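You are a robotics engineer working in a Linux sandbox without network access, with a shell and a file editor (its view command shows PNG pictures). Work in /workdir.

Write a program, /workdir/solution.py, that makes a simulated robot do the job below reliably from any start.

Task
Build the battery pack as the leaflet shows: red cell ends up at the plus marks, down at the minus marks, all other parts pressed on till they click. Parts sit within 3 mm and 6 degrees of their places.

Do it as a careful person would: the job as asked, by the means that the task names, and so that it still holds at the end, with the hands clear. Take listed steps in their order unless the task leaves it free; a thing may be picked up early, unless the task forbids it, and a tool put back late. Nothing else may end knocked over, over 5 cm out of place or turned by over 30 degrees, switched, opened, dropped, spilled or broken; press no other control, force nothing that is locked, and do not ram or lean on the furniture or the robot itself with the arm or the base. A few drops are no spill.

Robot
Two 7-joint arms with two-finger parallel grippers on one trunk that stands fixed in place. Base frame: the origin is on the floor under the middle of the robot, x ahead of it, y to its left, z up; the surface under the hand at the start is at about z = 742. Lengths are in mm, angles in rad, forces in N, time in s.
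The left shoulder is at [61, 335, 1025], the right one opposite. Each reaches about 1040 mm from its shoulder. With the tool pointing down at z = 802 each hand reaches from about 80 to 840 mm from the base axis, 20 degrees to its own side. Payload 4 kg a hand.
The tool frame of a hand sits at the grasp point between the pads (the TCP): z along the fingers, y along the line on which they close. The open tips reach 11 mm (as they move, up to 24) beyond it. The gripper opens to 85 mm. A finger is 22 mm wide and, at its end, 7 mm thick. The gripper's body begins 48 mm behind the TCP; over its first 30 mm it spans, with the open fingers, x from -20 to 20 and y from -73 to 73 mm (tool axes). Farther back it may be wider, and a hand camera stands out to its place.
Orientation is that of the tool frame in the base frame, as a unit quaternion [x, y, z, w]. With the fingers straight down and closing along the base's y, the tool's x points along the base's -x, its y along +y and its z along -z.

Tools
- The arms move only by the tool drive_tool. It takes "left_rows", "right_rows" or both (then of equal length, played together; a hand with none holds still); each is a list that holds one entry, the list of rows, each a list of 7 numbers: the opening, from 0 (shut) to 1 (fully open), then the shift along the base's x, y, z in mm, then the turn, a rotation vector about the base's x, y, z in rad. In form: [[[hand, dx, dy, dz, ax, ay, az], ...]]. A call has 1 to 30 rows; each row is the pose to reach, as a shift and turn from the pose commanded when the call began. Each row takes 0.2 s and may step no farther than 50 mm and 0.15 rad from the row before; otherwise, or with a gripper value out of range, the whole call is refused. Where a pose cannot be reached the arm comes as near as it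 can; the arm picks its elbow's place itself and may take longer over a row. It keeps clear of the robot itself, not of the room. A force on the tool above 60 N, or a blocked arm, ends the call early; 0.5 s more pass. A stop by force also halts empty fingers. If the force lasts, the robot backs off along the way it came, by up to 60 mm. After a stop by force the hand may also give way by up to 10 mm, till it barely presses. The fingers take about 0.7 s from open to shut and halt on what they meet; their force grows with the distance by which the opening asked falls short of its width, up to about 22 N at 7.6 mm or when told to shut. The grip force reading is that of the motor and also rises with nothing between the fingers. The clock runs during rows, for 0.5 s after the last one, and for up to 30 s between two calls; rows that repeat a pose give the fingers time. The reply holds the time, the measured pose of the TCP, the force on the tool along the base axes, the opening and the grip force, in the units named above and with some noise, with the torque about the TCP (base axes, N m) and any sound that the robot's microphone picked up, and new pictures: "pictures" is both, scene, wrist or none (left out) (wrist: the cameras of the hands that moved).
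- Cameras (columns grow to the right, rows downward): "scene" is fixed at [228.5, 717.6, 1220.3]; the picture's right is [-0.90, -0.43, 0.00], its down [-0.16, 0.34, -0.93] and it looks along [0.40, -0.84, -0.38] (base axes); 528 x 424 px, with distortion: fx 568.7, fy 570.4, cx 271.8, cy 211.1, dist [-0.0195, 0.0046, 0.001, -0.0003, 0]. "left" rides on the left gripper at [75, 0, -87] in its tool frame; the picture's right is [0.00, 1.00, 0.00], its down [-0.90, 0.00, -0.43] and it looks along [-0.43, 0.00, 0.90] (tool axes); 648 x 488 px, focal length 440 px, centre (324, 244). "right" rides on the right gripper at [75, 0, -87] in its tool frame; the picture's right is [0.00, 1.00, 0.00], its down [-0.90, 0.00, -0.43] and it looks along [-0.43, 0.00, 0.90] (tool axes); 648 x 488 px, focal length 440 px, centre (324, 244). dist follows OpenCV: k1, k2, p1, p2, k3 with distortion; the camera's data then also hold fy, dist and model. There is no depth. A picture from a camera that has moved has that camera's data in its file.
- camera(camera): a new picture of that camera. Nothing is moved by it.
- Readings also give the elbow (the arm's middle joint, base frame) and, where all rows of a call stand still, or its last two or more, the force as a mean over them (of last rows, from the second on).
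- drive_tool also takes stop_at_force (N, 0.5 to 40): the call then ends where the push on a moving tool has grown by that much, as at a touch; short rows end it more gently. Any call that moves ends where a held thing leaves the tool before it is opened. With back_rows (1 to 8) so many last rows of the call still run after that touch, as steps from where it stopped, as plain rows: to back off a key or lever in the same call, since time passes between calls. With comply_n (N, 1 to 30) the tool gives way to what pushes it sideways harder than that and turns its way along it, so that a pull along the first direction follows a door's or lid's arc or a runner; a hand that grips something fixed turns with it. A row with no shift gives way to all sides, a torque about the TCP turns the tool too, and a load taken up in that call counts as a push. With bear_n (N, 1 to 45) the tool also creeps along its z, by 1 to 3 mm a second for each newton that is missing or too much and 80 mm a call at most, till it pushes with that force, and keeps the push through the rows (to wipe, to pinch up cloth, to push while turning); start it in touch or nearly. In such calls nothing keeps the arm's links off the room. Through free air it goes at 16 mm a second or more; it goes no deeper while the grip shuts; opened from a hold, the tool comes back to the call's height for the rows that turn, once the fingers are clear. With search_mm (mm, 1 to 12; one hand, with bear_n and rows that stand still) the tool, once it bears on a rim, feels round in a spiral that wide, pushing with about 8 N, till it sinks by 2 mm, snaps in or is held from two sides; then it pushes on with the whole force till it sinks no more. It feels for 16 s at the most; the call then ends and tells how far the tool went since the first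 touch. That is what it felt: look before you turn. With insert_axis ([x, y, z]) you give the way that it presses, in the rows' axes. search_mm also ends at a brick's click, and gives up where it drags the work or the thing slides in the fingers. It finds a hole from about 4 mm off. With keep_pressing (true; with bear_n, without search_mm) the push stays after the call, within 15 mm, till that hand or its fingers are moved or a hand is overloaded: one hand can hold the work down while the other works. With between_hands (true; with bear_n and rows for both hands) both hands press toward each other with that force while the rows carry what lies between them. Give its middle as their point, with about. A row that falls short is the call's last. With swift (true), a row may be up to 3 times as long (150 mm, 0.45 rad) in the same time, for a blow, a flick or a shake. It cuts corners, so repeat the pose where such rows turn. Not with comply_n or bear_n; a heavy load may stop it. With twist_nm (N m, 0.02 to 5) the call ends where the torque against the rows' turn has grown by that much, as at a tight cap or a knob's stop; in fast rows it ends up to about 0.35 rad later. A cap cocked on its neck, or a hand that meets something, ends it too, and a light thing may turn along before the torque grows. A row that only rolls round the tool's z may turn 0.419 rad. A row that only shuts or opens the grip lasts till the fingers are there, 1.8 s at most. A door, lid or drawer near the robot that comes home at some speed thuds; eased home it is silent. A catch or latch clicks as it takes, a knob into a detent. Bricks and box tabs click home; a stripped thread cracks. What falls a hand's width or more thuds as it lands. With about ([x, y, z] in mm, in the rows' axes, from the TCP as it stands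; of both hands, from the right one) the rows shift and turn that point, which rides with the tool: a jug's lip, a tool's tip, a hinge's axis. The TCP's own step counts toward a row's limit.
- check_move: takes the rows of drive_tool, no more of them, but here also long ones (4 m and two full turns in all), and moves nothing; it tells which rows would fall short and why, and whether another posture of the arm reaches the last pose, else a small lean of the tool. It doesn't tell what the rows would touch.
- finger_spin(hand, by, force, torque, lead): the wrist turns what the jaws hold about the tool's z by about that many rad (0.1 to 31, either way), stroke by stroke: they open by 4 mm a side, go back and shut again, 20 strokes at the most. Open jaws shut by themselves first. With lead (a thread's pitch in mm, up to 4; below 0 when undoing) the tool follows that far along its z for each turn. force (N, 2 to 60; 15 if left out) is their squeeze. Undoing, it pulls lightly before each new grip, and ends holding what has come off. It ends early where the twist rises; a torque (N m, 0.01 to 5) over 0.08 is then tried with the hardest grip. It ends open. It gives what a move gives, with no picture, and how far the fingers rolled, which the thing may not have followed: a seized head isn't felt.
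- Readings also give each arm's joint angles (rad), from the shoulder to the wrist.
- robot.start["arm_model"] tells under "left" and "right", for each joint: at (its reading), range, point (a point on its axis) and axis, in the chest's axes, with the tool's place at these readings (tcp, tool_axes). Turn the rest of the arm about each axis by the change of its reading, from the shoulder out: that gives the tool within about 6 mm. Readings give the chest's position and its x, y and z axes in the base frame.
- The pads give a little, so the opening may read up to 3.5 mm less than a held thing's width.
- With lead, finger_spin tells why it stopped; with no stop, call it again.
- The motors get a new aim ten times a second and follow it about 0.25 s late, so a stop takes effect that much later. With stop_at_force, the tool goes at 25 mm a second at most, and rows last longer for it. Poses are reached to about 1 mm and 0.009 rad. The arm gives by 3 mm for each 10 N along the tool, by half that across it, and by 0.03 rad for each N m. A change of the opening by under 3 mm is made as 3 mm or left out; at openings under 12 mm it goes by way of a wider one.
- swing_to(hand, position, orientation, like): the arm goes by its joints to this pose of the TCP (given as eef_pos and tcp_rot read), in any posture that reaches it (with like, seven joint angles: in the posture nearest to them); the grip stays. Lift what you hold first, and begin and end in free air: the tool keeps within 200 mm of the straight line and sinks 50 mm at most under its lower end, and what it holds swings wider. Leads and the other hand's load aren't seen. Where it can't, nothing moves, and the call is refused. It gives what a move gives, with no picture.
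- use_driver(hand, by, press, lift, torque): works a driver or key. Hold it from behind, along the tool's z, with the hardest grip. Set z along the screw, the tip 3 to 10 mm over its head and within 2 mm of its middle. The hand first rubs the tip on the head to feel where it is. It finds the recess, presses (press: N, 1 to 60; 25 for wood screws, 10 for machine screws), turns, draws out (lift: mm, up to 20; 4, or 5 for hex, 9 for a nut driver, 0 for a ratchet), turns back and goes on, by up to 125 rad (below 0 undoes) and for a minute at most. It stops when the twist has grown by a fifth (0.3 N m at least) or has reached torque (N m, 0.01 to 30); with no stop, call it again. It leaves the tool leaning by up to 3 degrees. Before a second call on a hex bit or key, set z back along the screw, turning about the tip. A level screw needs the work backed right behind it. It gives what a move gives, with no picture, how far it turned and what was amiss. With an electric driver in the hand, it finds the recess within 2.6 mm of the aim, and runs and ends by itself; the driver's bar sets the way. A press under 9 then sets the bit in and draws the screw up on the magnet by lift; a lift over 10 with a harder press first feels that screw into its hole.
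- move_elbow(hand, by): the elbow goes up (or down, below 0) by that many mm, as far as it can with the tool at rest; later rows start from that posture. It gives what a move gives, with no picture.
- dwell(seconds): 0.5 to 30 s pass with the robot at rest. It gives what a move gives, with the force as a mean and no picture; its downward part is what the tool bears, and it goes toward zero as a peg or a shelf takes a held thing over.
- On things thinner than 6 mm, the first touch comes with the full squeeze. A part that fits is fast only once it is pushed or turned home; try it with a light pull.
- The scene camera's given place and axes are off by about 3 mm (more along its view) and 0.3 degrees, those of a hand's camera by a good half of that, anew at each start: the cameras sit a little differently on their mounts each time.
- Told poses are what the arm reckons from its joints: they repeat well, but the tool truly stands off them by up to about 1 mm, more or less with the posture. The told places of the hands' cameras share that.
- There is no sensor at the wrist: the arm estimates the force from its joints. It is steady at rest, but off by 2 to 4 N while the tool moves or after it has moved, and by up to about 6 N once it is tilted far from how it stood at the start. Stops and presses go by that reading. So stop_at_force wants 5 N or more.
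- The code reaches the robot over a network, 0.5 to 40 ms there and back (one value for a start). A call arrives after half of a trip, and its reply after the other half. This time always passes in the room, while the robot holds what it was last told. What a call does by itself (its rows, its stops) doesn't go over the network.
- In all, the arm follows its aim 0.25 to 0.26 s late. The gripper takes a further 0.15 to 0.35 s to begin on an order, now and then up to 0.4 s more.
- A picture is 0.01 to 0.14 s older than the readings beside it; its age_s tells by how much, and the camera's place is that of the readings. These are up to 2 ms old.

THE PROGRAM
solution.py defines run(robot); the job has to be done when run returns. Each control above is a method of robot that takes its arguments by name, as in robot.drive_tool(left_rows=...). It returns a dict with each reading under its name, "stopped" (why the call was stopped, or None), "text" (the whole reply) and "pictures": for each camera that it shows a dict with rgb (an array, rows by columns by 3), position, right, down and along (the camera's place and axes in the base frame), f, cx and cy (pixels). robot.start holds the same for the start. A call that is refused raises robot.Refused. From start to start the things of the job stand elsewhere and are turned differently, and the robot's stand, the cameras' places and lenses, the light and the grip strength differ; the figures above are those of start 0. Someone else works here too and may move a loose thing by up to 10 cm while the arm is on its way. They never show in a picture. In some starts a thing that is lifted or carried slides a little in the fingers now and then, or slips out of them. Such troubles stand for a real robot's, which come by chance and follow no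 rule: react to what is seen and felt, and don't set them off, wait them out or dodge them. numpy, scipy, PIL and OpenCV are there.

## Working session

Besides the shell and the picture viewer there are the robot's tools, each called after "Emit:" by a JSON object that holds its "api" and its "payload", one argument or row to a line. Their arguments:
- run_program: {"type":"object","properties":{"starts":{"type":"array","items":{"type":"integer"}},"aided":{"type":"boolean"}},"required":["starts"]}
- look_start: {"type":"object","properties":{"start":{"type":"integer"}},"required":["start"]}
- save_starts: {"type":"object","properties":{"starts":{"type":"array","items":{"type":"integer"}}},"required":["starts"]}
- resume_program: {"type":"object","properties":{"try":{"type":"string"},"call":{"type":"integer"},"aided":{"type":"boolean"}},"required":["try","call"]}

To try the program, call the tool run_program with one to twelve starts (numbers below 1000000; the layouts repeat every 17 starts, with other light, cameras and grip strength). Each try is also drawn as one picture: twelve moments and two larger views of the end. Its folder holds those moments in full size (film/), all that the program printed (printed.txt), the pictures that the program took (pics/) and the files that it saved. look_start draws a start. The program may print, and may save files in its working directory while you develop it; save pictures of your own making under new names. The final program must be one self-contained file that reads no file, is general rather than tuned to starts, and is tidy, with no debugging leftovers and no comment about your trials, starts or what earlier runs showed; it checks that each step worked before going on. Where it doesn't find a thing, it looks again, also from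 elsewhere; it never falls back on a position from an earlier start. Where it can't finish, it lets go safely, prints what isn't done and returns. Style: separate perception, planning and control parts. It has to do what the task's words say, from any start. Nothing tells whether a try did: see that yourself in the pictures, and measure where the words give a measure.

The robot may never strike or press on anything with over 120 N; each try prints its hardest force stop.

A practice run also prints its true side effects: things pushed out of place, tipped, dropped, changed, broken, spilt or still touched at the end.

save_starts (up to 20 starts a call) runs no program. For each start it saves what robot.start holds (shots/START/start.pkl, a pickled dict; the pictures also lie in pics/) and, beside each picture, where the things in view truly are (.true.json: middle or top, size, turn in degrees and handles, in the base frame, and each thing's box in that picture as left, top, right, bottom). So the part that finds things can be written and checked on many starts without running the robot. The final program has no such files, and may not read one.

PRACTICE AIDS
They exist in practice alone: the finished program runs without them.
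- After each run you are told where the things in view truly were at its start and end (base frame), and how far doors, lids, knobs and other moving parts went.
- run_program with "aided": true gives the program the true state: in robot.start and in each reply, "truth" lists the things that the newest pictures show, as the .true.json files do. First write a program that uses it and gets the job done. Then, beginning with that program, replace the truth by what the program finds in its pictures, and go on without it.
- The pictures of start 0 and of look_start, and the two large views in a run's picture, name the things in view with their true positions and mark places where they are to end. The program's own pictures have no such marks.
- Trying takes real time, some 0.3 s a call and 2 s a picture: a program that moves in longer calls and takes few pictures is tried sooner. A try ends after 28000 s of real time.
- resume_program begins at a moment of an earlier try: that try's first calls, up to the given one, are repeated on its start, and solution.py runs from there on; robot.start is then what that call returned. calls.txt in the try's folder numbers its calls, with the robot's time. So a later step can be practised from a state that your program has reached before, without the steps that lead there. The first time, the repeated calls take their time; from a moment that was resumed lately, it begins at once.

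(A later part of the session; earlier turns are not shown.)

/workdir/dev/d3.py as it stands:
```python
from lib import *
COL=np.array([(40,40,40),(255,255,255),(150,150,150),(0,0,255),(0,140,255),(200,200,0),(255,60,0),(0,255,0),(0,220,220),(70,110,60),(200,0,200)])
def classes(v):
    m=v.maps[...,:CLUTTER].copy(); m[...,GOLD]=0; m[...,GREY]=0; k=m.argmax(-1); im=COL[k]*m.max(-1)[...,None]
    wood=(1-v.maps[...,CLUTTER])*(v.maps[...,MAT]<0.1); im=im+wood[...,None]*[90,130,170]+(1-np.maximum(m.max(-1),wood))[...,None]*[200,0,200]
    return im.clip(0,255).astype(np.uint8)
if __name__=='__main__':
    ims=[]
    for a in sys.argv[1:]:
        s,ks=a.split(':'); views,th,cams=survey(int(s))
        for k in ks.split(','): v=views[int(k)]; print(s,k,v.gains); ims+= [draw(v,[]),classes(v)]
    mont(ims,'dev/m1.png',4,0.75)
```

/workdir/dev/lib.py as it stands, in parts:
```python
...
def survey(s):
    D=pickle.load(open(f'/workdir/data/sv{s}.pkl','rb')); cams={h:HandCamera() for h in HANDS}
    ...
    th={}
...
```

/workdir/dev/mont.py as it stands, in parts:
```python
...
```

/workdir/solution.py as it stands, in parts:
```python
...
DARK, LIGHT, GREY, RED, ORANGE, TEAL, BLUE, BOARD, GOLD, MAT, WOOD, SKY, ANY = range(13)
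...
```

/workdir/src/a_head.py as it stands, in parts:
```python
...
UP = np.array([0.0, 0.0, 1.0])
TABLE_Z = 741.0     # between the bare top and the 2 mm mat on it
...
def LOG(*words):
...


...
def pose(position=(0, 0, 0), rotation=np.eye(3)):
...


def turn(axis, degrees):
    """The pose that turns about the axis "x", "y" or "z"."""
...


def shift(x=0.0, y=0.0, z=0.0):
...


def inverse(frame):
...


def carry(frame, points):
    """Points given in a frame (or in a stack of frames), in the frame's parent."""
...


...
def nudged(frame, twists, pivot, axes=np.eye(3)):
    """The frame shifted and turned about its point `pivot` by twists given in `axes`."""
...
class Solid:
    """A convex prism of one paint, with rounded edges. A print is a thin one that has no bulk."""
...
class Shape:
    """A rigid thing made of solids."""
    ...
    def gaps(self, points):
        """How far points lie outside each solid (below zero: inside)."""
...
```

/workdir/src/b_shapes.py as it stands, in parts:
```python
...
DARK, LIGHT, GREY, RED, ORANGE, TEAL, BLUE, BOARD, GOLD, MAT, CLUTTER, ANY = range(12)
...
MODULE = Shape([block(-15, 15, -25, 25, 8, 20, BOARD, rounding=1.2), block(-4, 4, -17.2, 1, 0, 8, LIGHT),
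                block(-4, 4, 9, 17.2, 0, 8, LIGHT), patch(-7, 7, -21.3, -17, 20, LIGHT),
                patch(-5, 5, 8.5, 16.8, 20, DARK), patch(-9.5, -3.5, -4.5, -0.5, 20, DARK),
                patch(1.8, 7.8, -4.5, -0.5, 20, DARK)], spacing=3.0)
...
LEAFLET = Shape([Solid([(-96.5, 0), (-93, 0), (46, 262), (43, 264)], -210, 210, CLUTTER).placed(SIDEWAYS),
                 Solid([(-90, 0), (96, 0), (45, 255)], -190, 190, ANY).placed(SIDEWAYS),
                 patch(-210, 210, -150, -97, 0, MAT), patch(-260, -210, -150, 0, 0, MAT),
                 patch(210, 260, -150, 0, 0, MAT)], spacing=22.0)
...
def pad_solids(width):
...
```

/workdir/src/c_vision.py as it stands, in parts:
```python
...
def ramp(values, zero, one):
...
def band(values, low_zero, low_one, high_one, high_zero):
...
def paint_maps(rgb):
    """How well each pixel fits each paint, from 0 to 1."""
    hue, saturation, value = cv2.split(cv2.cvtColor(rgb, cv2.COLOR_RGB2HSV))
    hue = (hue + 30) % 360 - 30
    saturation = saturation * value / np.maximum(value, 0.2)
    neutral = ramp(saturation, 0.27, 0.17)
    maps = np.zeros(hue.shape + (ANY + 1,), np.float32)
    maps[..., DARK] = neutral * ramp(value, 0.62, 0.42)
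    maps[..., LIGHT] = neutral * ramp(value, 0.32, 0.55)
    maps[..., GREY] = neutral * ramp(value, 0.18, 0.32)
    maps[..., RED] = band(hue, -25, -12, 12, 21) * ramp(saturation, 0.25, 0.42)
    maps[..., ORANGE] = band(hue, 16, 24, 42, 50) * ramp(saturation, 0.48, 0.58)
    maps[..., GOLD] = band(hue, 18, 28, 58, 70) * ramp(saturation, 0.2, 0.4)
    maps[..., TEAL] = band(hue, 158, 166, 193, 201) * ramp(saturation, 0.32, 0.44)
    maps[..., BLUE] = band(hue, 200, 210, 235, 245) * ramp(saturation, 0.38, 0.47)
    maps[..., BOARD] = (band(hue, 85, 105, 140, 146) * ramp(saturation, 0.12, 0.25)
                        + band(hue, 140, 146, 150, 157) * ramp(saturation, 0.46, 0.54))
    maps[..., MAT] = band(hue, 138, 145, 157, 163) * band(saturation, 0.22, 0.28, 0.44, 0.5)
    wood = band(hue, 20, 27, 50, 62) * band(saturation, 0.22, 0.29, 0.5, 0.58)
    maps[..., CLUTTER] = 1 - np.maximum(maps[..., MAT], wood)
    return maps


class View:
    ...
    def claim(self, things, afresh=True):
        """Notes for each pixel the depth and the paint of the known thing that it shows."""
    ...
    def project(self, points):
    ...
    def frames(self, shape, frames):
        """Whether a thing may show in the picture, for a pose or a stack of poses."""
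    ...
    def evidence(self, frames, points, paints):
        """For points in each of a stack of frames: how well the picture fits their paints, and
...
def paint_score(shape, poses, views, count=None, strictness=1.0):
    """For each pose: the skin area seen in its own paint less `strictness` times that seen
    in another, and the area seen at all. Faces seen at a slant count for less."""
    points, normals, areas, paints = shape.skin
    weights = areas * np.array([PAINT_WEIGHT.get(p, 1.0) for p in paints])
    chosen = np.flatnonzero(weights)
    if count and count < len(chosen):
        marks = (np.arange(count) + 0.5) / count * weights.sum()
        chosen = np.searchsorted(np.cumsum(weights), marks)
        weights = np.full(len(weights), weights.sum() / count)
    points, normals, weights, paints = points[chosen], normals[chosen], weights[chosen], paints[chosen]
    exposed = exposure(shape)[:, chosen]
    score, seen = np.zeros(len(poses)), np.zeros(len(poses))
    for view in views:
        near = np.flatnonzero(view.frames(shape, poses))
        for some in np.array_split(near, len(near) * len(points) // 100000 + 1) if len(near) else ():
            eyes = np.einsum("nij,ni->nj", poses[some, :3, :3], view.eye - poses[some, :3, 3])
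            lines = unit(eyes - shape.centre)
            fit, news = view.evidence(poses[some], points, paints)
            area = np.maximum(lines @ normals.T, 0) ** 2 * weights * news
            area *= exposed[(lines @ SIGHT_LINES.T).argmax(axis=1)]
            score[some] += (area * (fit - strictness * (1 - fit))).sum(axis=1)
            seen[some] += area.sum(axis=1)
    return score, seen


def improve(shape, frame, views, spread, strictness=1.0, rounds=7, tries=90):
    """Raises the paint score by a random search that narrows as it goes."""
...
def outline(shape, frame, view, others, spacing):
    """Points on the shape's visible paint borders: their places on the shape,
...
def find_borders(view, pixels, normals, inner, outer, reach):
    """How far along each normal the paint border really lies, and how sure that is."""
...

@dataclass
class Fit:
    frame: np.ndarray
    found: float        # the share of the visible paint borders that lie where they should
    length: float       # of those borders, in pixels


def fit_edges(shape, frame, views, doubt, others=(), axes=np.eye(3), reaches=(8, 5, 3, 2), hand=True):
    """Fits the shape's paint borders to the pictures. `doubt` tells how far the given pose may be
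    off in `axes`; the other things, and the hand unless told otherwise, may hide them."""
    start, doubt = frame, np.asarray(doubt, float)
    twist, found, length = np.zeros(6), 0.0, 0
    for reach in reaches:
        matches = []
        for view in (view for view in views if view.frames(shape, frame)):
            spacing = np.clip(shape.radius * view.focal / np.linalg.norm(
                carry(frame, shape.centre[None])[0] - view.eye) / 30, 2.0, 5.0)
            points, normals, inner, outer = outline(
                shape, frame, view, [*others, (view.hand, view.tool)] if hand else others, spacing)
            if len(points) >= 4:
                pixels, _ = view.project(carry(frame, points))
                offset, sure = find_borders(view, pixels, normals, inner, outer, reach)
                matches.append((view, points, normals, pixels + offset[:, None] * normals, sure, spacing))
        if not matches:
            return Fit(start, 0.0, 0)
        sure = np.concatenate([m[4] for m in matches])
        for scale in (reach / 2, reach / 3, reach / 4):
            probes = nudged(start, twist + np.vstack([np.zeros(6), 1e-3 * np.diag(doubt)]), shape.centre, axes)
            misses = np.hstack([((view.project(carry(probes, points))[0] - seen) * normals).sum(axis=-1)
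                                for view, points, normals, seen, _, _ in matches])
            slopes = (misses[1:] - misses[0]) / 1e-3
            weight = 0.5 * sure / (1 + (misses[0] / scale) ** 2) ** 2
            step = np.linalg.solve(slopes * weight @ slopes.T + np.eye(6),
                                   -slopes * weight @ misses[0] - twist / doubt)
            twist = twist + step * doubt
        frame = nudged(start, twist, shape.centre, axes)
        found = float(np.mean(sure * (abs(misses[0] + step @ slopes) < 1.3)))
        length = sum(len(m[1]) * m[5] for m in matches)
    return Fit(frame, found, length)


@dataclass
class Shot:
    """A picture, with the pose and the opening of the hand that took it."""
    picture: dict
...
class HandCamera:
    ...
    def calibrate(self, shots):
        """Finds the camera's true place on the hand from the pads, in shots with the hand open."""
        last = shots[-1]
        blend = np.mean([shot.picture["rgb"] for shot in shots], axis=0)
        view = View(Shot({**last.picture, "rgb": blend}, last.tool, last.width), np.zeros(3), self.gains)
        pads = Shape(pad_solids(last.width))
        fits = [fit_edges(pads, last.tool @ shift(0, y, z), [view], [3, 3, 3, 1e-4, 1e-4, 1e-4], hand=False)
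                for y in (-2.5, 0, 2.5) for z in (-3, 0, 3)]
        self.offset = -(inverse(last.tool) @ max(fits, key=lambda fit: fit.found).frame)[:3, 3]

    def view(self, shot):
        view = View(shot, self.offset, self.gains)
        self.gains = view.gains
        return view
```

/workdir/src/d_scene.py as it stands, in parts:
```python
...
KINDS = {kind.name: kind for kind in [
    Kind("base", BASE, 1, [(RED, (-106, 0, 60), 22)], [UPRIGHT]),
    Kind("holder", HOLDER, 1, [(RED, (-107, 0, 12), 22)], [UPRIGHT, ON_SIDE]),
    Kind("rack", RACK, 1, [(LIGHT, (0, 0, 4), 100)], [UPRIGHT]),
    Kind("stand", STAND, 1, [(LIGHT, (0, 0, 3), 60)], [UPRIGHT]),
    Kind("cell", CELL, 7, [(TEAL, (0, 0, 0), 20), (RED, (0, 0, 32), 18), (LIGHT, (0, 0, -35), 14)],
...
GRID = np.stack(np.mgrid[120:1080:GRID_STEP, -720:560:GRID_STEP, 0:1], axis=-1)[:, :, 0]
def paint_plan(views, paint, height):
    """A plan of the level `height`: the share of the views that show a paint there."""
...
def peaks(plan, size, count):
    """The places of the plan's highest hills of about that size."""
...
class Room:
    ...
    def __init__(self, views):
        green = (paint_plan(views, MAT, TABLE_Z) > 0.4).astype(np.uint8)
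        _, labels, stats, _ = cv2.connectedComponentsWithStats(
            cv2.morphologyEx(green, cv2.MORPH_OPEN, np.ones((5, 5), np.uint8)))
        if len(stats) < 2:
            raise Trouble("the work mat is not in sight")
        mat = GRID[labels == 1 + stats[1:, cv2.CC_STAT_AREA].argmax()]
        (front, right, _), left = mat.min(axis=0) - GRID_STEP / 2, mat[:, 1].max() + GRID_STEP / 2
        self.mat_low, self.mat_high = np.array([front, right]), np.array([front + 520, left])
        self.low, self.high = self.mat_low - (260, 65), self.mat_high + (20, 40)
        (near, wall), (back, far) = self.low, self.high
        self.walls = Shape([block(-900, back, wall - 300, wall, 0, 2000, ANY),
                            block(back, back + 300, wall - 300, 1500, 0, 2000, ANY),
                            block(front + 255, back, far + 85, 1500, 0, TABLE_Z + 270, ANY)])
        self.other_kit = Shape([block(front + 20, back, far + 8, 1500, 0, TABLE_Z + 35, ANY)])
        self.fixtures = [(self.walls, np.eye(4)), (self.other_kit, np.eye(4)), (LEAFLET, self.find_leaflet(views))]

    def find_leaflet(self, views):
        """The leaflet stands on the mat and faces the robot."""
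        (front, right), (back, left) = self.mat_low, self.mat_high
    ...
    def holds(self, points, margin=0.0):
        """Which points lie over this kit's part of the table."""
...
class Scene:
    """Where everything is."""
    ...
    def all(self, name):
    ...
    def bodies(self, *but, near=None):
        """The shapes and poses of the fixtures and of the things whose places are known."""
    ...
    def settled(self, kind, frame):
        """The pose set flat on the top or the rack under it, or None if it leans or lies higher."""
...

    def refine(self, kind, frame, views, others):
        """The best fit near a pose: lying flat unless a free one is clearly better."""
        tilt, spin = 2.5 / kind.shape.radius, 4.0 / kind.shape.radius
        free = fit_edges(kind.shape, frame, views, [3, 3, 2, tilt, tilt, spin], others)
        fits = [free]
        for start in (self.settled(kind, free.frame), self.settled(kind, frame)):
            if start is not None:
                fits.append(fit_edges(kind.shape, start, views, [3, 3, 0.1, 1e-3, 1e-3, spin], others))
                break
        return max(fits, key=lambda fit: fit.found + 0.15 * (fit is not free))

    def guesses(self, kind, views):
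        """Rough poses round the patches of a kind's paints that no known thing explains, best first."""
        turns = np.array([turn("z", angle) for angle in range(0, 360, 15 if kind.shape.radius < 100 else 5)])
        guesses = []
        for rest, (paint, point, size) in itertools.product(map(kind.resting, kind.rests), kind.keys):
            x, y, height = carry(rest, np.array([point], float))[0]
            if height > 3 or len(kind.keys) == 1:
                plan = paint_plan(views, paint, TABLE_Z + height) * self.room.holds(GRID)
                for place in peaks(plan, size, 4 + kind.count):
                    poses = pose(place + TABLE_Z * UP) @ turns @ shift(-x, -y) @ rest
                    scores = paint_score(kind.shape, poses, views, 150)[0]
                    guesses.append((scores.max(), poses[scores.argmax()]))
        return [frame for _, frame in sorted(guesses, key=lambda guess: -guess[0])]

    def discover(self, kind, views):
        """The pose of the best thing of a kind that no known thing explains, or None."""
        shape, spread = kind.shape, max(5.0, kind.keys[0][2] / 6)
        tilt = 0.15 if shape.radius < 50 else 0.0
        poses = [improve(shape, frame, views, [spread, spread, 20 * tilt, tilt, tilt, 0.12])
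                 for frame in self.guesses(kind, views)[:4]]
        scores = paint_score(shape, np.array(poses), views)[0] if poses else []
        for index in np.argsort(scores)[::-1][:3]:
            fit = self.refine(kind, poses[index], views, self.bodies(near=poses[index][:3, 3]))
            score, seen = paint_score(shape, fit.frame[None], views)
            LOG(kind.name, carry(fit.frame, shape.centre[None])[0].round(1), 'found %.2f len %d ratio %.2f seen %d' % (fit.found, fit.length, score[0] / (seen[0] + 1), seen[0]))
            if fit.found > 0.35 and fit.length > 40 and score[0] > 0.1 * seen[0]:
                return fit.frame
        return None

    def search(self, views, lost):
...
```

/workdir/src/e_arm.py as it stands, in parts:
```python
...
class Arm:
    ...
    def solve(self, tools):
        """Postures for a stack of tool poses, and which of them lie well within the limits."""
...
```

View /workdir/dev/m1.png

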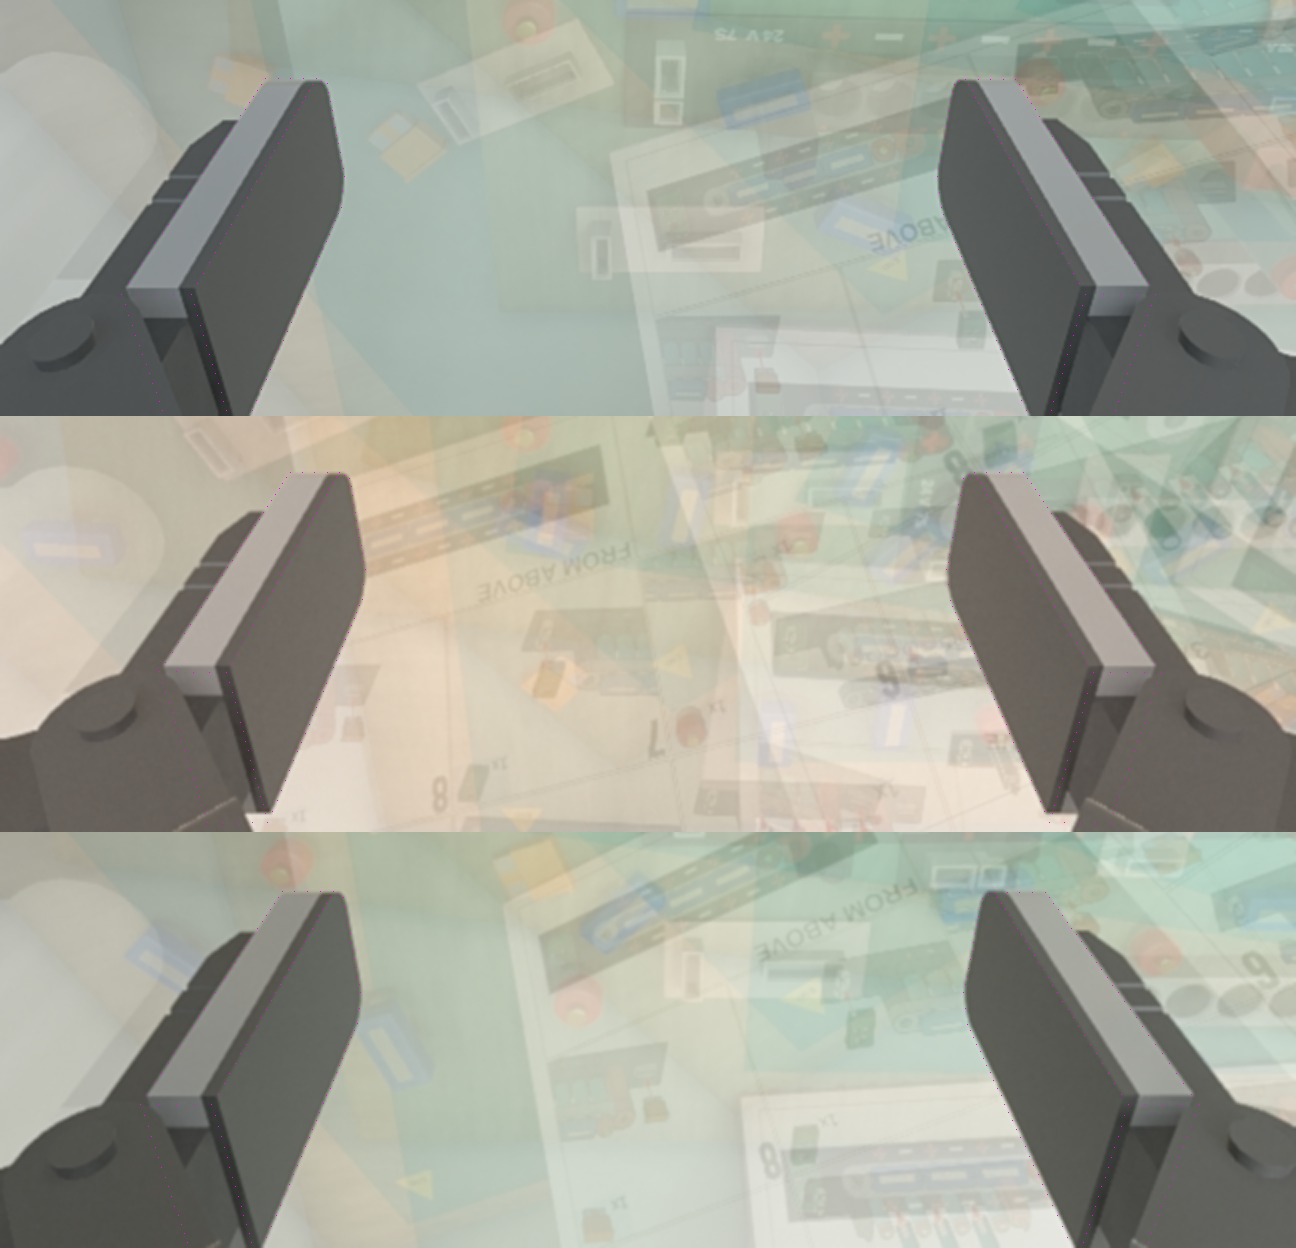

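```bash
cd /workdir && python - <<'EOF'
s=open('src/c_vision.py').read()
a=s.index('        pads = Shape(pad_solids(last.width))'); b=s.index('    def view(self, shot):')
s=s[:a]+'''        pads, best = Shape(pad_solids(last.width)), last.tool
        for seeds in (itertools.product((-3, 0, 3), repeat=3), [(0, 0, z) for z in np.arange(-6, 7, 1.5)]):
            best = max((fit_edges(pads, best @ shift(*seed), [view], [3, 3, 3, 1e-4, 1e-4, 1e-4], hand=False)
                        for seed in seeds), key=lambda fit: fit.found).frame
        self.offset = -(inverse(last.tool) @ best)[:3, 3]

'''+s[b:]
a=s.index('def fit_edges('); b=s.index('@dataclass\nclass Shot')
s=s[:a]+'''def fit_edges(shape, frame, views, doubt, others=(), axes=np.eye(3), reaches=(8, 5, 3, 2), hand=True):
    """Fits the shape's paint borders to the pictures. `doubt` tells how far the given pose may be
    off in `axes`; the other things, and the hand unless told otherwise, may hide the borders.
    Of several pictures each may be shifted by a few pixels, as the cameras' axes are not exact."""
    views = [view for view in views if view.frames(shape, frame)]
    start, doubt, slack = frame, np.asarray(doubt, float), 1.5 * (len(views) > 1)
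    state = np.zeros(6 + 2 * len(views))
    for reach in reaches:
        matches, length = [], 0
        for index, view in enumerate(views):
            spacing = np.clip(shape.radius * view.focal / np.linalg.norm(
                carry(frame, shape.centre[None])[0] - view.eye) / 30, 2.0, 5.0)
            points, normals, inner, outer = outline(
                shape, frame, view, [*others, (view.hand, view.tool)] if hand else others, spacing)
            if len(points) >= 4:
                slide = np.zeros((len(state) - 6, len(points)))
                slide[2 * index:2 * index + 2] = slack * normals.T
                pixels = view.project(carry(frame, points))[0] + normals * (state[6:] @ slide)[:, None]
                offset, sure = find_borders(view, pixels, normals, inner, outer, reach)
                matches.append((view, points, normals, pixels + offset[:, None] * normals, sure, slide))
                length += spacing * len(points)
        if not matches:
            return Fit(start, 0.0, 0)
        sure, slide = (np.hstack([match[k] for match in matches]) for k in (4, 5))
        for scale in (reach / 2, reach / 3, reach / 4):
            probes = nudged(start, (state[:6] + 1e-3 * np.eye(7, 6, -1)) * doubt, shape.centre, axes)
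            misses = np.hstack([((view.project(carry(probes, points))[0] - seen) * normals).sum(axis=-1)
                                for view, points, normals, seen, _, _ in matches]) + state[6:] @ slide
            slopes = np.vstack([(misses[1:] - misses[0]) / 1e-3, slide])
            weighted = slopes * 0.5 * sure / (1 + (misses[0] / scale) ** 2) ** 2
            step = np.linalg.solve(weighted @ slopes.T + np.eye(len(state)), -weighted @ misses[0] - state)
            state = state + step
        frame = nudged(start, state[:6] * doubt, shape.centre, axes)
    return Fit(frame, float(np.mean(sure * (abs(misses[0] + step @ slopes) < 1.3))), length)


'''+s[b:]
s=s.replace('''    length: float       # of those borders, in pixels
''','''    length: float       # of those borders, in pixels

    @property
    def merit(self):
        return self.found * self.length / (self.length + 25)
''')
s=s.replace('np.maximum(lines @ normals.T, 0) ** 2 * weights','np.maximum(lines @ normals.T - 0.15, 0) * weights')
open('src/c_vision.py','w').write(s)

s=open('src/d_scene.py').read()
a=s.index('    def refine(')
s=s[:a]+'''    def refine(self, kind, frame, views, others):
        """The edge fit near a pose. What lies flat is kept flat."""
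        flat, spin = self.settled(kind, frame), 4.0 / kind.shape.radius
        if flat is None:
            return fit_edges(kind.shape, frame, views, [3, 3, 2, spin, spin, spin], others)
        return fit_edges(kind.shape, flat, views, [3, 3, 0.3, 0.004, 0.004, spin], others)

    def guesses(self, kind, views):
        """Rough poses round the patches of a kind's paints that no known thing explains."""
        turns = np.array([turn("z", angle) for angle in range(0, 360, 15 if kind.shape.radius < 100 else 5)])
        guesses = []
        for rest, (paint, point, size) in itertools.product(map(kind.resting, kind.rests), kind.keys):
            x, y, height = carry(rest, np.array([point], float))[0]
            if height > 2:
                plan = paint_plan(views, paint, TABLE_Z + height) * self.room.open
                for place in peaks(plan, size, 4 + kind.count):
                    poses = pose(place + TABLE_Z * UP) @ turns @ shift(-x, -y) @ rest
                    guesses.append(poses[paint_score(kind.shape, poses, views, 150)[0].argmax()])
        return np.array(guesses).reshape(-1, 4, 4)

    def examine(self, kind, guesses, views):
        """The best fit from some guesses at one place: flat ones first, then leaning ones."""
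        shape, spread = kind.shape, max(4.0, kind.keys[0][2] / 6)
        others, best, best_worth = self.bodies(near=guesses[0][:3, 3]), None, 0.55
        for lean in (0.0, 0.2) if shape.radius < 50 else (0.0,):
            for guess in guesses:
                frame = improve(shape, guess, views, [spread, spread, 15 * lean, lean, lean, 0.12], rounds=5)
                fit = self.refine(kind, frame, views, others)
                half_turned = nudged(fit.frame, [0, 0, 0, 0, 0, math.pi], shape.centre, fit.frame[:3, :3])
                poses = np.array([fit.frame, half_turned] if shape is MODULE else [fit.frame])
                score, seen = paint_score(shape, poses, views)
                if score.argmax():
                    fit = self.refine(kind, half_turned, views, others)
                worth = fit.merit + 0.3 * score.max() / (seen.max() + 50) - 0.5 * lean
                LOG(kind.name, carry(fit.frame, shape.centre[None])[0].round(1), 'tilt %.0f' % np.degrees(np.arccos(np.clip(fit.frame[2, 2], -1, 1))), 'found %.2f len %d ratio %.2f seen %d worth %.2f' % (fit.found, fit.length, score.max() / (seen[0] + 1), seen[0], worth))
                if worth > best_worth:
                    best, best_worth = fit.frame, worth
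                if best_worth > 0.9:
                    return best
        return best

    def discover(self, kind, views):
        """Yields the poses of things of a kind that no known thing explains, the clearest first."""
        guesses, misses = self.guesses(kind, views), 0
        while len(guesses) and misses < 4:
            scores = paint_score(kind.shape, guesses, views, 300, strictness=0.7)[0]
            guesses = guesses[np.argsort(-scores)[:(scores > 15).sum()]]
            if len(guesses):
                middles = carry(guesses, kind.shape.centre[None])[:, 0, :2]
                close = np.linalg.norm(middles - middles[0], axis=1) < 18
                frame = self.examine(kind, guesses[close][:3], views)
                guesses, misses = guesses[~close], misses + (frame is None)
                if frame is not None:
                    yield frame

    def search(self, views, lost):
        """Looks for lost things in the views."""
        for view in views:
            view.claim(self.bodies())
        for kind in KINDS.values():
            for _ in range(min(kind.count, 2)):
                wanted = [thing for thing in lost if thing.kind is kind and thing.frame is None]
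                for thing, frame in zip(wanted, self.discover(kind, views)):
                    thing.frame = frame
                    for view in views:
                        view.claim([thing.body], afresh=False)
'''
s=s.replace('''self.find_leaflet(views))]
''','''self.find_leaflet(views))]
        spots = GRID + (TABLE_Z + 1.5) * UP
        self.open = self.holds(GRID) & (LEAFLET.gaps(carry(inverse(self.fixtures[2][1]), spots))[..., 1] > 8)
''')
open('src/d_scene.py','w').write(s)
s=open('src/b_shapes.py').read()
s=s.replace('Solid([(-90, 0), (96, 0), (45, 255)], -190, 190, ANY)','Solid([(-90, 0), (96, 0), (45, 255)], -203, 203, ANY)')
open('src/b_shapes.py','w').write(s)
EOF
cat > dev/dall.sh <<'EOF'
cd /workdir
(python dev/d1.py -v 0 1 2 3 4 5 6 7 8 > /tmp/a.txt & python dev/d1.py -v 9 10 11 12 13 14 15 16 > /tmp/b.txt; wait); cat /tmp/a.txt /tmp/b.txt > /tmp/all.txt; grep -E '^==|^   ' /tmp/all.txt | grep -v 'leaflet err \[ *[2-5]\.'
EOF
bash dev/dall.sh
```

```text
== 0 [ 458. -430.] [978. 278.] lost [] 9.3
    cell [371.0, 68.0, 775.0] err [-1.37  4.61  1.29] tilt 10/0
    link [718.0, -418.0, 753.0] err [-2.58  8.47 -2.38] tilt 59/0
== 1 [ 458. -430.] [978. 278.] lost [] 7.1
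    rack [573.0, 191.0, 752.0] err [ 1.4   2.68 -0.22] tilt 0/0
== 2 [ 558. -530.] [1078.  178.] lost [] 7.3
    stand [773.0, -327.0, 750.0] err [ 2.74 -2.97 -0.07] tilt 0/0
== 3 [ 458. -430.] [978. 278.] lost [] 7.9
    cell [662.0, 238.0, 781.0] err [ 2.29  2.78 -1.4 ] tilt 5/0
    link [810.0, -367.0, 753.0] err [ 3.19 -2.85 -0.81] tilt 136/0
    leaflet err [-25.99 -41.76]
== 4 [ 510. -478.] [1030.  226.] lost ['rack', 'cell'] 8.1
    cell [443.0, 7.0, 775.0] err [178.65 115.43   2.23] tilt 0/0
    cell [620.0, 121.0, 781.0] err [ 1.65  1.43 -3.77] tilt 0/0
    cell [660.0, 119.0, 781.0] err [ 2.1   1.53 -3.76] tilt 180/180
    cell [700.0, 117.0, 781.0] err [ 2.86  1.69 -3.75] tilt 0/0
    cell [602.0, 170.0, 781.0] err [ 1.52  0.57 -3.88] tilt 180/180
    cell [642.0, 168.0, 781.0] err [ 2.19  2.01 -3.81] tilt 180/180
    MISSING rack [641.0, 144.0, 752.0]
    stand [723.0, -277.0, 750.0] err [ 2.87 -1.01 -0.08] tilt 0/0
    leaflet err [ 7.88 -1.1 ]
== 5 [ 458. -430.] [978. 278.] lost [] 7.0
    fuse [572.0, -247.0, 748.0] err [ 0.48  0.13 -1.41] tilt 88/75
== 6 [ 458. -430.] [978. 278.] lost ['cell'] 6.7
    base [388.0, -23.0, 783.0] err [-1.07 -2.61 -1.26] tilt 0/0
    cell [576.0, 111.0, 752.0] err [ 0.1  -3.42  0.67] tilt 90/90
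    cell [607.0, 186.0, 781.0] err [-21.38  44.58   0.05] tilt 180/180
    cell [713.0, 87.0, 777.0] err [ 1.88 -2.88  0.13] tilt 0/0
    cell [721.0, 202.0, 777.0] err [ 2.01 -2.44  0.1 ] tilt 0/0
    link [582.0, -48.0, 753.0] err [ 0.19 -3.13  0.79] tilt 0/0
== 7 [ 458. -530.] [978. 178.] lost [] 6.0
    cell [659.0, 177.0, 777.0] err [ 0.23  2.39 -1.93] tilt 0/0
== 8 [ 458. -530.] [978. 178.] lost [] 5.4
    cell [700.0, 47.0, 766.0] err [-8.12  0.89 -4.52] tilt 118/64
== 9 [ 458. -430.] [978. 278.] lost [] 9.3
    cell [596.0, 187.0, 781.0] err [ 1.16  0.5  -5.96] tilt 180/180
    link [750.0, -315.0, 753.0] err [3.28 0.48 0.53] tilt 0/0
    module [833.0, -301.0, 752.0] err [3.21 0.46 0.08] tilt 0/0
== 10 [ 458. -430.] [978. 278.] lost ['link', 'module'] 8.4
    link [381.0, -153.0, 751.0] err [ 150.2  -193.01    2.44] tilt 0/0
    MISSING module [430.0, 39.0, 750.0]
== 11 [ 558. -482.] [1078.  226.] lost [] 6.4
    cell [751.0, 169.0, 781.0] err [ 4.82  0.69 -3.9 ] tilt 0/0
    stand [773.0, -278.0, 750.0] err [ 2.35 -1.94 -0.03] tilt 0/0
== 12 [ 458. -430.] [978. 278.] lost [] 8.5
    module [721.0, -294.0, 752.0] err [ 2.1  -0.32 -2.34] tilt 34/34
== 13 [ 558. -430.] [1078.  278.] lost ['cell'] 7.3
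    cell [693.0, 167.0, 781.0] err [ 2.11  3.08 -5.63] tilt 179/180
    cell [805.0, 151.0, 777.0] err [ 9.09 77.38  0.02] tilt 0/0
== 14 [ 510. -478.] [1030.  226.] lost ['module'] 7.8
    MISSING module [451.0, -81.0, 750.0]
== 15 [ 458. -530.] [978. 178.] lost [] 7.5
    link [519.0, -543.0, 753.0] err [ 0.75 -2.6  -1.47] tilt 0/4
    stand [673.0, -327.0, 750.0] err [ 2.14 -2.89 -0.07] tilt 0/0
== 16 [ 558. -430.] [1078.  278.] lost [] 7.5
    cell [757.0, 283.0, 753.0] err [-0.18  1.78 -2.42] tilt 90/90
```

```bash
cd /workdir && python dev/d1.py -v 0 | grep -E "^link|^cell" | cut -c1-110; python dev/d1.py -v 4 | grep -E "^rack|^cell \[ *4" | cut -c1-110;  python dev/d1.py -v 10 | grep -E "^link|^module" | cut -c1-110; python dev/d1.py -v 14 | grep -E "^module" | cut -c1-110; python dev/d3.py 10:0,1,5,6,7 14:7,0,1
```

```text
cell [532.4 215.1 781. ] tilt 180 found 0.67 len 732 ratio 0.68 seen 2040 worth 0.85
cell [532.3 214.9 781. ] tilt 180 found 0.62 len 732 ratio 0.63 seen 2078 worth 0.69
cell [493.8 126.1 777.1] tilt 0 found 0.84 len 796 ratio 0.79 seen 1838 worth 1.05
cell [632.8 167.7 781. ] tilt 0 found 0.87 len 720 ratio 0.27 seen 3011 worth 0.92
cell [717.1 279.6 775.1] tilt 0 found 0.84 len 478 ratio 0.64 seen 2113 worth 0.99
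cell [572.8 215.4 781. ] tilt 180 found 0.67 len 530 ratio 0.56 seen 1343 worth 0.80
cell [574.  217.2 776.7] tilt 179 found 0.67 len 512 ratio 0.71 seen 1140 worth 0.75
cell [592.5 167.2 781. ] tilt 180 found 0.57 len 512 ratio 0.61 seen 970 worth 0.72
cell [592.5 167.4 781. ] tilt 180 found 0.56 len 510 ratio 0.62 seen 970 worth 0.61
cell [370.1  67.5 775. ] tilt 0 found 0.64 len 176 ratio 0.15 seen 578 worth 0.60
cell [369.6  72.6 776.3] tilt 10 found 0.72 len 154 ratio 1.00 seen 313 worth 0.78
link [ 489.8 -194.4  753.5] tilt 0 found 0.90 len 1504 ratio 0.89 seen 4439 worth 1.15
link [ 382.  -296.7  751.5] tilt 0 found 0.98 len 1014 ratio 0.84 seen 3445 worth 1.20
link [ 709.  -405.1  753.3] tilt 90 found 0.37 len 626 ratio 0.47 seen 2095 worth 0.50
link [ 715.4 -409.5  750.6] tilt 59 found 0.65 len 492 ratio 0.80 seen 2032 worth 0.75
link [ 531.2 -346.   753.4] tilt 0 found 0.96 len 1438 ratio 0.91 seen 5105 worth 1.21
link [ 609.5 -332.1  753.5] tilt 0 found 0.96 len 1202 ratio 0.92 seen 4327 worth 1.21
module [424.2  28.6 765. ] tilt 90 found 0.39 len 474 ratio 0.17 seen 1279 worth 0.42
module [424.3  27.8 765. ] tilt 90 found 0.33 len 466 ratio 0.21 seen 1117 worth 0.37
module [425.3  40.3 755. ] tilt 90 found 0.26 len 508 ratio 0.05 seen 1592 worth 0.26
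module [424.3  29.  765. ] tilt 90 found 0.38 len 466 ratio 0.17 seen 1276 worth 0.31
module [427.4  35.2 765.1] tilt 105 found 0.27 len 366 ratio 0.22 seen 1057 worth 0.21
module [426.1  39.  755.2] tilt 92 found 0.30 len 528 ratio 0.04 seen 1608 worth 0.20
module [441.9 -80.2 765. ] tilt 90 found 0.19 len 480 ratio 0.11 seen 1004 worth 0.21
module [452.1 -82.5 750.3] tilt 180 found 0.50 len 862 ratio 0.01 seen 3592 worth 0.49
module [437.9 -81.4 765. ] tilt 90 found 0.37 len 424 ratio 0.13 seen 926 worth 0.39
module [443.  -78.2 763.1] tilt 82 found 0.25 len 524 ratio 0.20 seen 1236 worth 0.20
module [451.2 -81.2 758.2] tilt 176 found 0.54 len 808 ratio 0.09 seen 3290 worth 0.45
module [441.3 -81.1 757.2] tilt 80 found 0.40 len 490 ratio 0.32 seen 1135 worth 0.37
10 0 [0.98 1.   1.04]
10 1 [0.96 1.   1.04]
10 5 [0.97 1.   1.04]
10 6 [0.97 1.   1.04]
10 7 [0.96 1.   1.04]
14 7 [0.94 1.   1.02]
14 0 [0.98 1.   1.03]
14 1 [0.94 1.   1.02]
```

View /workdir/dev/m1.png

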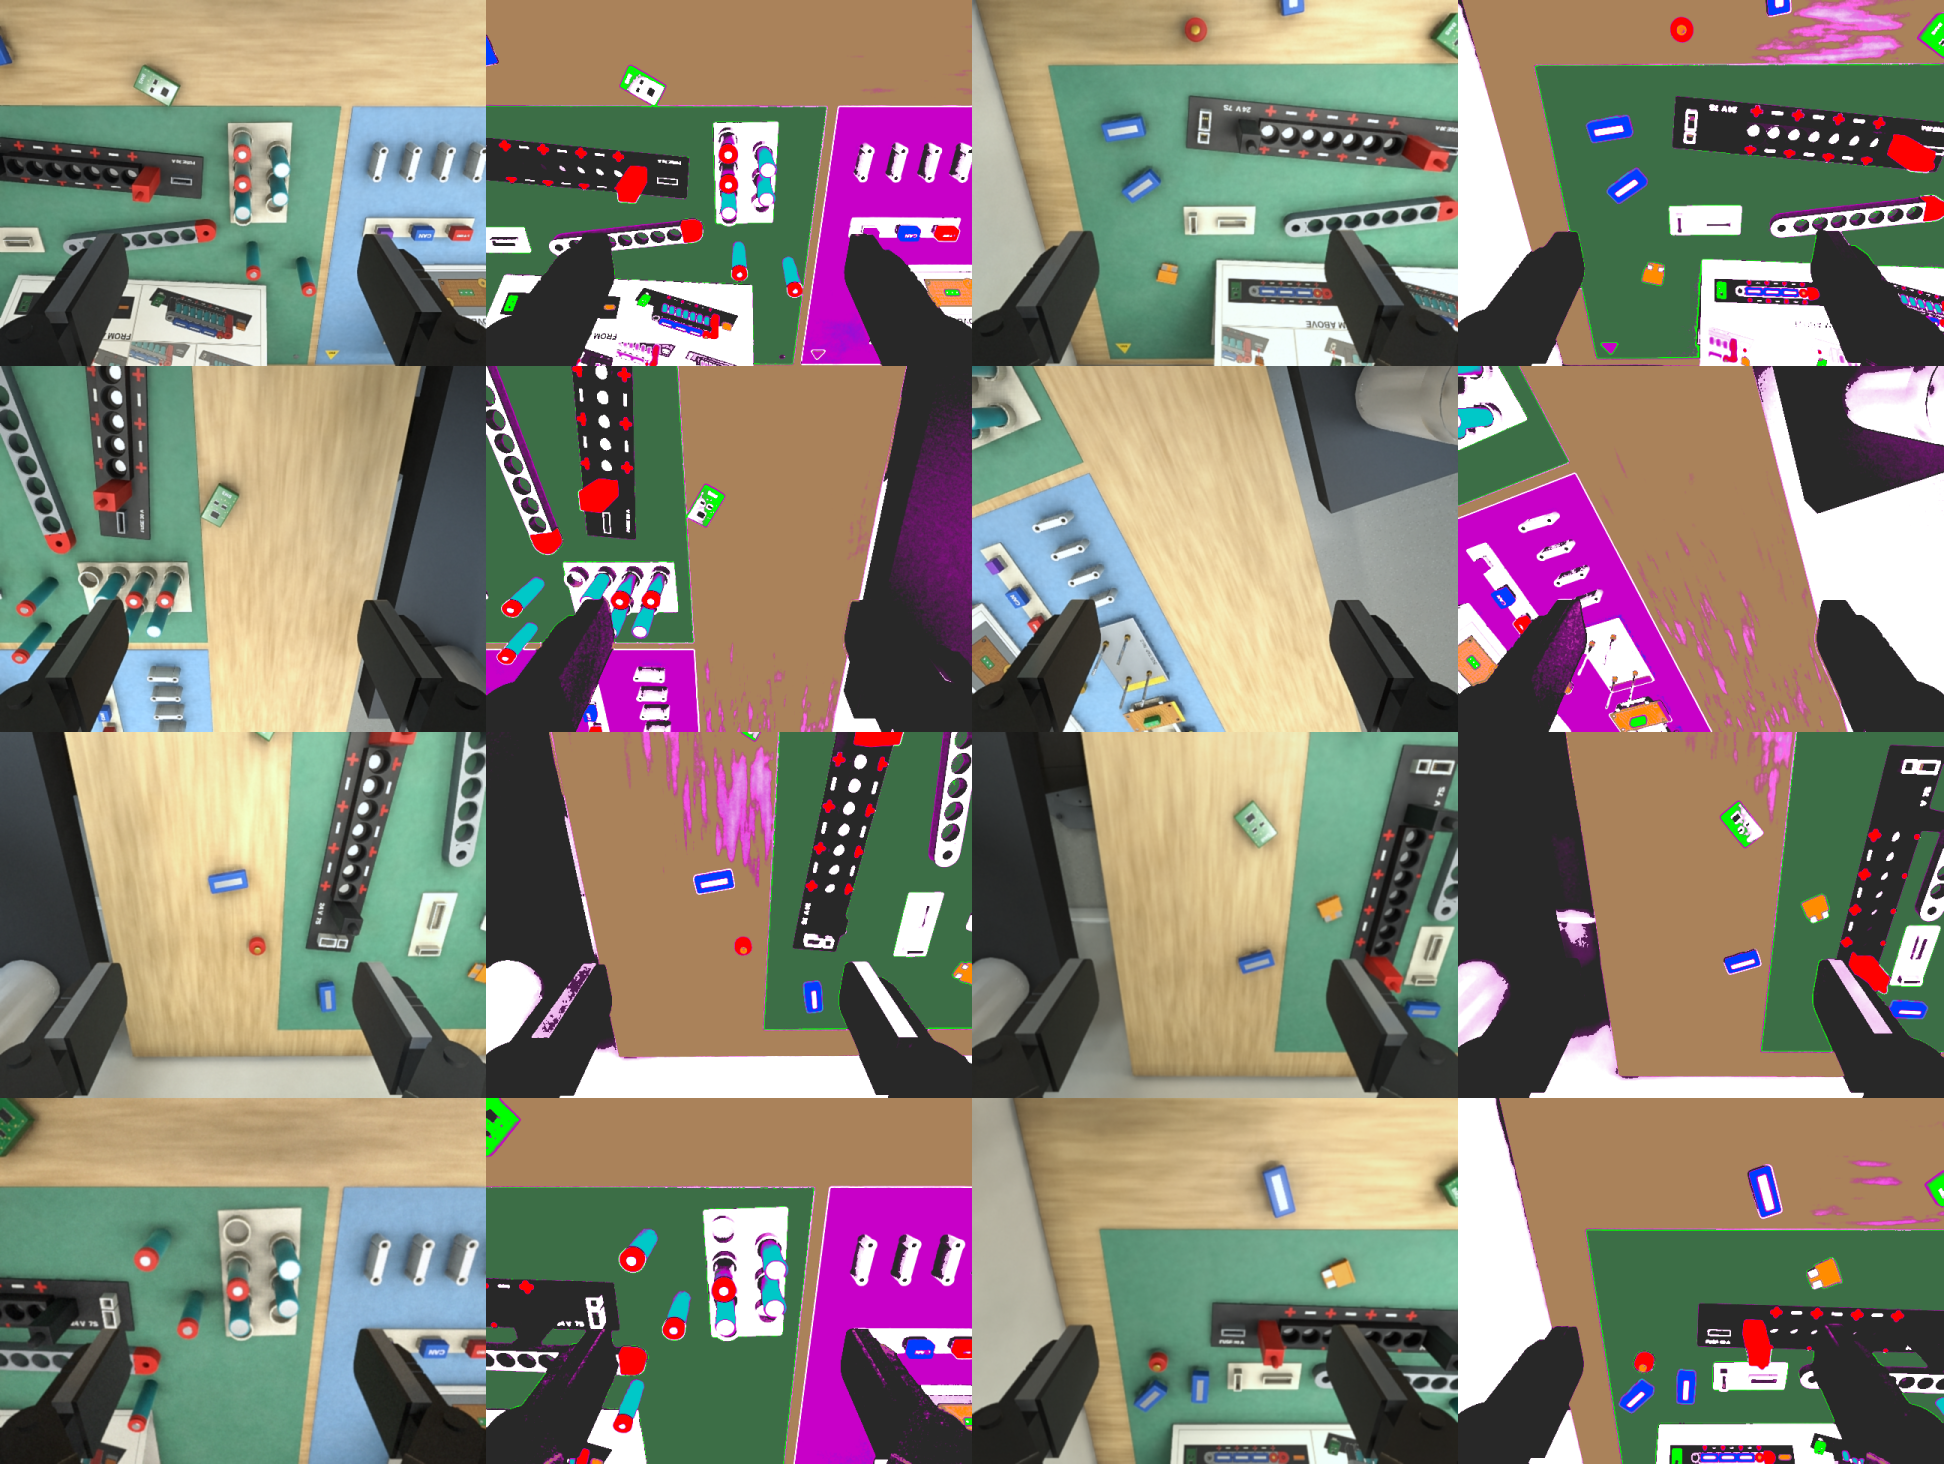

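```bash
cd /workdir && python - <<'EOF'
s=open('src/c_vision.py').read()
s=s.replace('''    maps[..., BLUE] = band(hue, 200, 210, 235, 245) * ramp(saturation, 0.38, 0.47)
    maps[..., BOARD] = (band(hue, 85, 105, 140, 146) * ramp(saturation, 0.12, 0.25)
''','''    glare = ramp(value, 0.45, 0.75)
    maps[..., BLUE] = band(hue, 200, 210, 235, 245) * ramp(saturation + 0.17 * glare, 0.38, 0.47)
    maps[..., BOARD] = (band(hue, 70, 90, 140, 146) * ramp(saturation + 0.08 * glare, 0.12, 0.22)
''')
open('src/c_vision.py','w').write(s)
s=open('src/d_scene.py').read()
s=s.replace('''            return fit_edges(kind.shape, frame, views, [3, 3, 2, spin, spin, spin], others)
''','''            fit = fit_edges(kind.shape, frame, views, [3, 3, 2, spin, spin, spin], others)
            flat = self.settled(kind, fit.frame)
            if flat is None:
                return fit
''')
s=s.replace('''views, 150)[0].argmax()])''','''views, 150, 0.5)[0].argmax()])''')
s=s.replace('300, strictness=0.7)[0]','300, strictness=0.4)[0]')
s=s.replace('''                close = np.linalg.norm(middles - middles[0], axis=1) < 18
                frame = self.examine(kind, guesses[close][:3], views)
                guesses, misses = guesses[~close], misses + (frame is None)
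''','''                close = np.flatnonzero(np.linalg.norm(middles - middles[0], axis=1) < 27)[:5]
                frame = self.examine(kind, guesses[close], views)
                guesses, misses = np.delete(guesses, close[0] if frame is not None else close, 0), misses + (frame is None)
''')
s=s.replace('''(seen.max() + 50) - 0.5 * lean''','''(seen.max() + 50) - 0.15 * (self.settled(kind, fit.frame) is None)''')
open('src/d_scene.py','w').write(s)
EOF
cat > dev/d4.py <<'EOF'
from lib import *
s=int(sys.argv[1]); views,th,cams=survey(s); sc=Scene(views)
for v in views: v.claim(sc.bodies())
P=np.array([[float(a) for a in sys.argv[2:5]]])
for k,v in enumerate(views): print(k,v.project(P),v.evidence(np.eye(4)[None],P,BLUE))
EOF
python dev/d4.py 10 381 -153 757; bash dev/dall.sh
```

```text
0 (array([[-10.95,  59.04]]), array([394.58])) (array([[1.]], dtype=float32), array([[False]]))
1 (array([[426.23, -15.48]]), array([343.71])) (array([[0.]], dtype=float32), array([[False]]))
2 (array([[500.61, -47.67]]), array([363.24])) (array([[0.]], dtype=float32), array([[False]]))
3 (array([[  34.21, -327.75]]), array([280.42])) (array([[0.]], dtype=float32), array([[False]]))
4 (array([[ 252.04, -464.86]]), array([250.59])) (array([[0.]], dtype=float32), array([[False]]))
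5 (array([[346.49, -48.2 ]]), array([344.42])) (array([[0.]], dtype=float32), array([[False]]))
6 (array([[-137.87, -668.72]]), array([240.16])) (array([[0.]], dtype=float32), array([[False]]))
7 (array([[303.55, 198.42]]), array([434.56])) (array([[0.]], dtype=float32), array([[ True]]))
8 (array([[197.59, -23.61]]), array([353.51])) (array([[0.]], dtype=float32), array([[False]]))
9 (array([[ 187.94, -404.19]]), array([261.07])) (array([[0.]], dtype=float32), array([[False]]))
10 (array([[  88.69, -113.61]]), array([321.35])) (array([[0.]], dtype=float32), array([[False]]))
== 0 [ 458. -430.] [978. 278.] lost ['link'] 14.5
    cell [371.0, 68.0, 775.0] err [-1.37  4.61  1.29] tilt 10/0
    link [718.0, -418.0, 753.0] err [-228.21  223.6     0.47] tilt 0/0
== 1 [ 458. -430.] [978. 278.] lost [] 7.9
    rack [573.0, 191.0, 752.0] err [ 1.4   2.68 -0.22] tilt 0/0
== 2 [ 558. -530.] [1078.  178.] lost ['link'] 12.2
    link [509.0, -109.0, 751.0] err [ -59.01 -125.47    0.45] tilt 0/0
    stand [773.0, -327.0, 750.0] err [ 3.01 -2.74 -0.05] tilt 0/0
== 3 [ 458. -430.] [978. 278.] lost ['link', 'link'] 11.9
    link [387.0, -30.0, 751.0] err [ 180.59 -349.53    2.46] tilt 0/0
    link [810.0, -367.0, 753.0] err [-242.41  -12.53    0.46] tilt 0/0
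    leaflet err [-25.99 -41.76]
== 4 [ 510. -478.] [1030.  226.] lost ['stand', 'link', 'link'] 11.8
    cell [620.0, 121.0, 781.0] err [ 1.65  1.43 -3.77] tilt 0/0
    cell [660.0, 119.0, 781.0] err [ 2.1   1.53 -3.76] tilt 180/180
    cell [700.0, 117.0, 781.0] err [ 2.85  1.64 -3.74] tilt 0/0
    cell [602.0, 170.0, 781.0] err [ 1.52  0.57 -3.88] tilt 180/180
    cell [642.0, 168.0, 781.0] err [ 2.23  2.01 -3.81] tilt 180/180
    link [430.0, -162.0, 751.0] err [ 212.66 -180.55    2.48] tilt 0/0
    link [373.0, -231.0, 751.0] err [ 269.66 -111.55    2.48] tilt 0/0
    rack [641.0, 144.0, 752.0] err [ 141.06 -415.14    0.03] tilt 0/0
    MISSING stand [723.0, -277.0, 750.0]
    leaflet err [ 7.88 -1.1 ]
== 5 [ 458. -430.] [978. 278.] lost ['link'] 10.6
    link [420.0, -202.0, 751.0] err [124.09  55.55   2.48] tilt 0/0
    fuse [572.0, -247.0, 748.0] err [ 0.48  0.13 -1.41] tilt 88/75
== 6 [ 458. -430.] [978. 278.] lost [] 8.1
    base [388.0, -23.0, 783.0] err [-1.07 -2.61 -1.26] tilt 0/0
    cell [576.0, 111.0, 752.0] err [ 0.1  -3.42  0.67] tilt 90/90
    cell [607.0, 186.0, 781.0] err [ 0.58 -3.91  0.05] tilt 180/180
    cell [713.0, 87.0, 777.0] err [ 1.88 -2.88  0.13] tilt 0/0
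    cell [721.0, 202.0, 777.0] err [ 2.01 -2.44  0.1 ] tilt 0/0
    link [582.0, -48.0, 753.0] err [ 0.19 -3.12  0.79] tilt 0/0
== 7 [ 458. -530.] [978. 178.] lost ['link', 'link'] 10.5
    cell [659.0, 177.0, 777.0] err [ 0.23  2.39 -1.93] tilt 0/0
    link [481.0, -484.0, 753.0] err [210.33  11.96   0.48] tilt 0/0
    link [557.0, -469.0, 753.0] err [134.33  -3.04   0.48] tilt 0/0
== 8 [ 458. -530.] [978. 178.] lost ['link'] 9.0
    cell [700.0, 47.0, 766.0] err [-0.64  0.09  3.08] tilt 64/64
    link [682.0, -496.0, 753.0] err [-159.89   57.97    0.48] tilt 0/0
== 9 [ 458. -430.] [978. 278.] lost ['link', 'link'] 14.2
    link [750.0, -315.0, 753.0] err [-280.83   18.5     0.52] tilt 0/0
    link [396.0, -237.0, 751.0] err [ 73.17 -59.5    2.52] tilt 0/0
    module [833.0, -301.0, 752.0] err [3.22 0.46 0.08] tilt 0/0
== 10 [ 458. -430.] [978. 278.] lost ['link', 'link'] 12.7
    link [610.0, -332.0, 753.0] err [-78.81 -13.99   0.45] tilt 0/0
    link [381.0, -153.0, 751.0] err [ 150.19 -192.99    2.45] tilt 0/0
== 11 [ 558. -482.] [1078.  226.] lost ['link'] 10.4
    cell [751.0, 169.0, 781.0] err [ 4.75  0.67 -3.9 ] tilt 0/0
    link [505.0, -200.0, 751.0] err [106.78 -24.26   2.49] tilt 0/0
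    stand [773.0, -278.0, 750.0] err [ 2.35 -1.94 -0.03] tilt 0/0
== 12 [ 458. -430.] [978. 278.] lost [] 10.1
    module [721.0, -294.0, 752.0] err [ 2.15 -0.33 -2.41] tilt 34/34
== 13 [ 558. -430.] [1078.  278.] lost ['cell', 'link'] 11.8
    cell [805.0, 151.0, 777.0] err [ 9.09 77.38  0.02] tilt 0/0
    link [722.0, -62.0, 753.0] err [ 206.35 -266.11    0.48] tilt 0/0
== 14 [ 510. -478.] [1030.  226.] lost ['link', 'link', 'link'] 11.7
    MISSING link [748.0, -438.0, 753.0]
    MISSING link [731.0, -367.0, 753.0]
    MISSING link [463.0, -280.0, 751.0]
== 15 [ 458. -530.] [978. 178.] lost [] 5.6
    link [519.0, -543.0, 753.0] err [ 0.69 -2.54 -1.46] tilt 0/4
    stand [673.0, -327.0, 750.0] err [ 2.14 -2.89 -0.07] tilt 0/0
== 16 [ 558. -430.] [1078.  278.] lost ['link'] 10.7
    cell [757.0, 283.0, 753.0] err [-0.18  1.78 -2.42] tilt 90/90
    link [467.0, -307.0, 751.0] err [ 96.57 268.24   2.36] tilt 0/0
```

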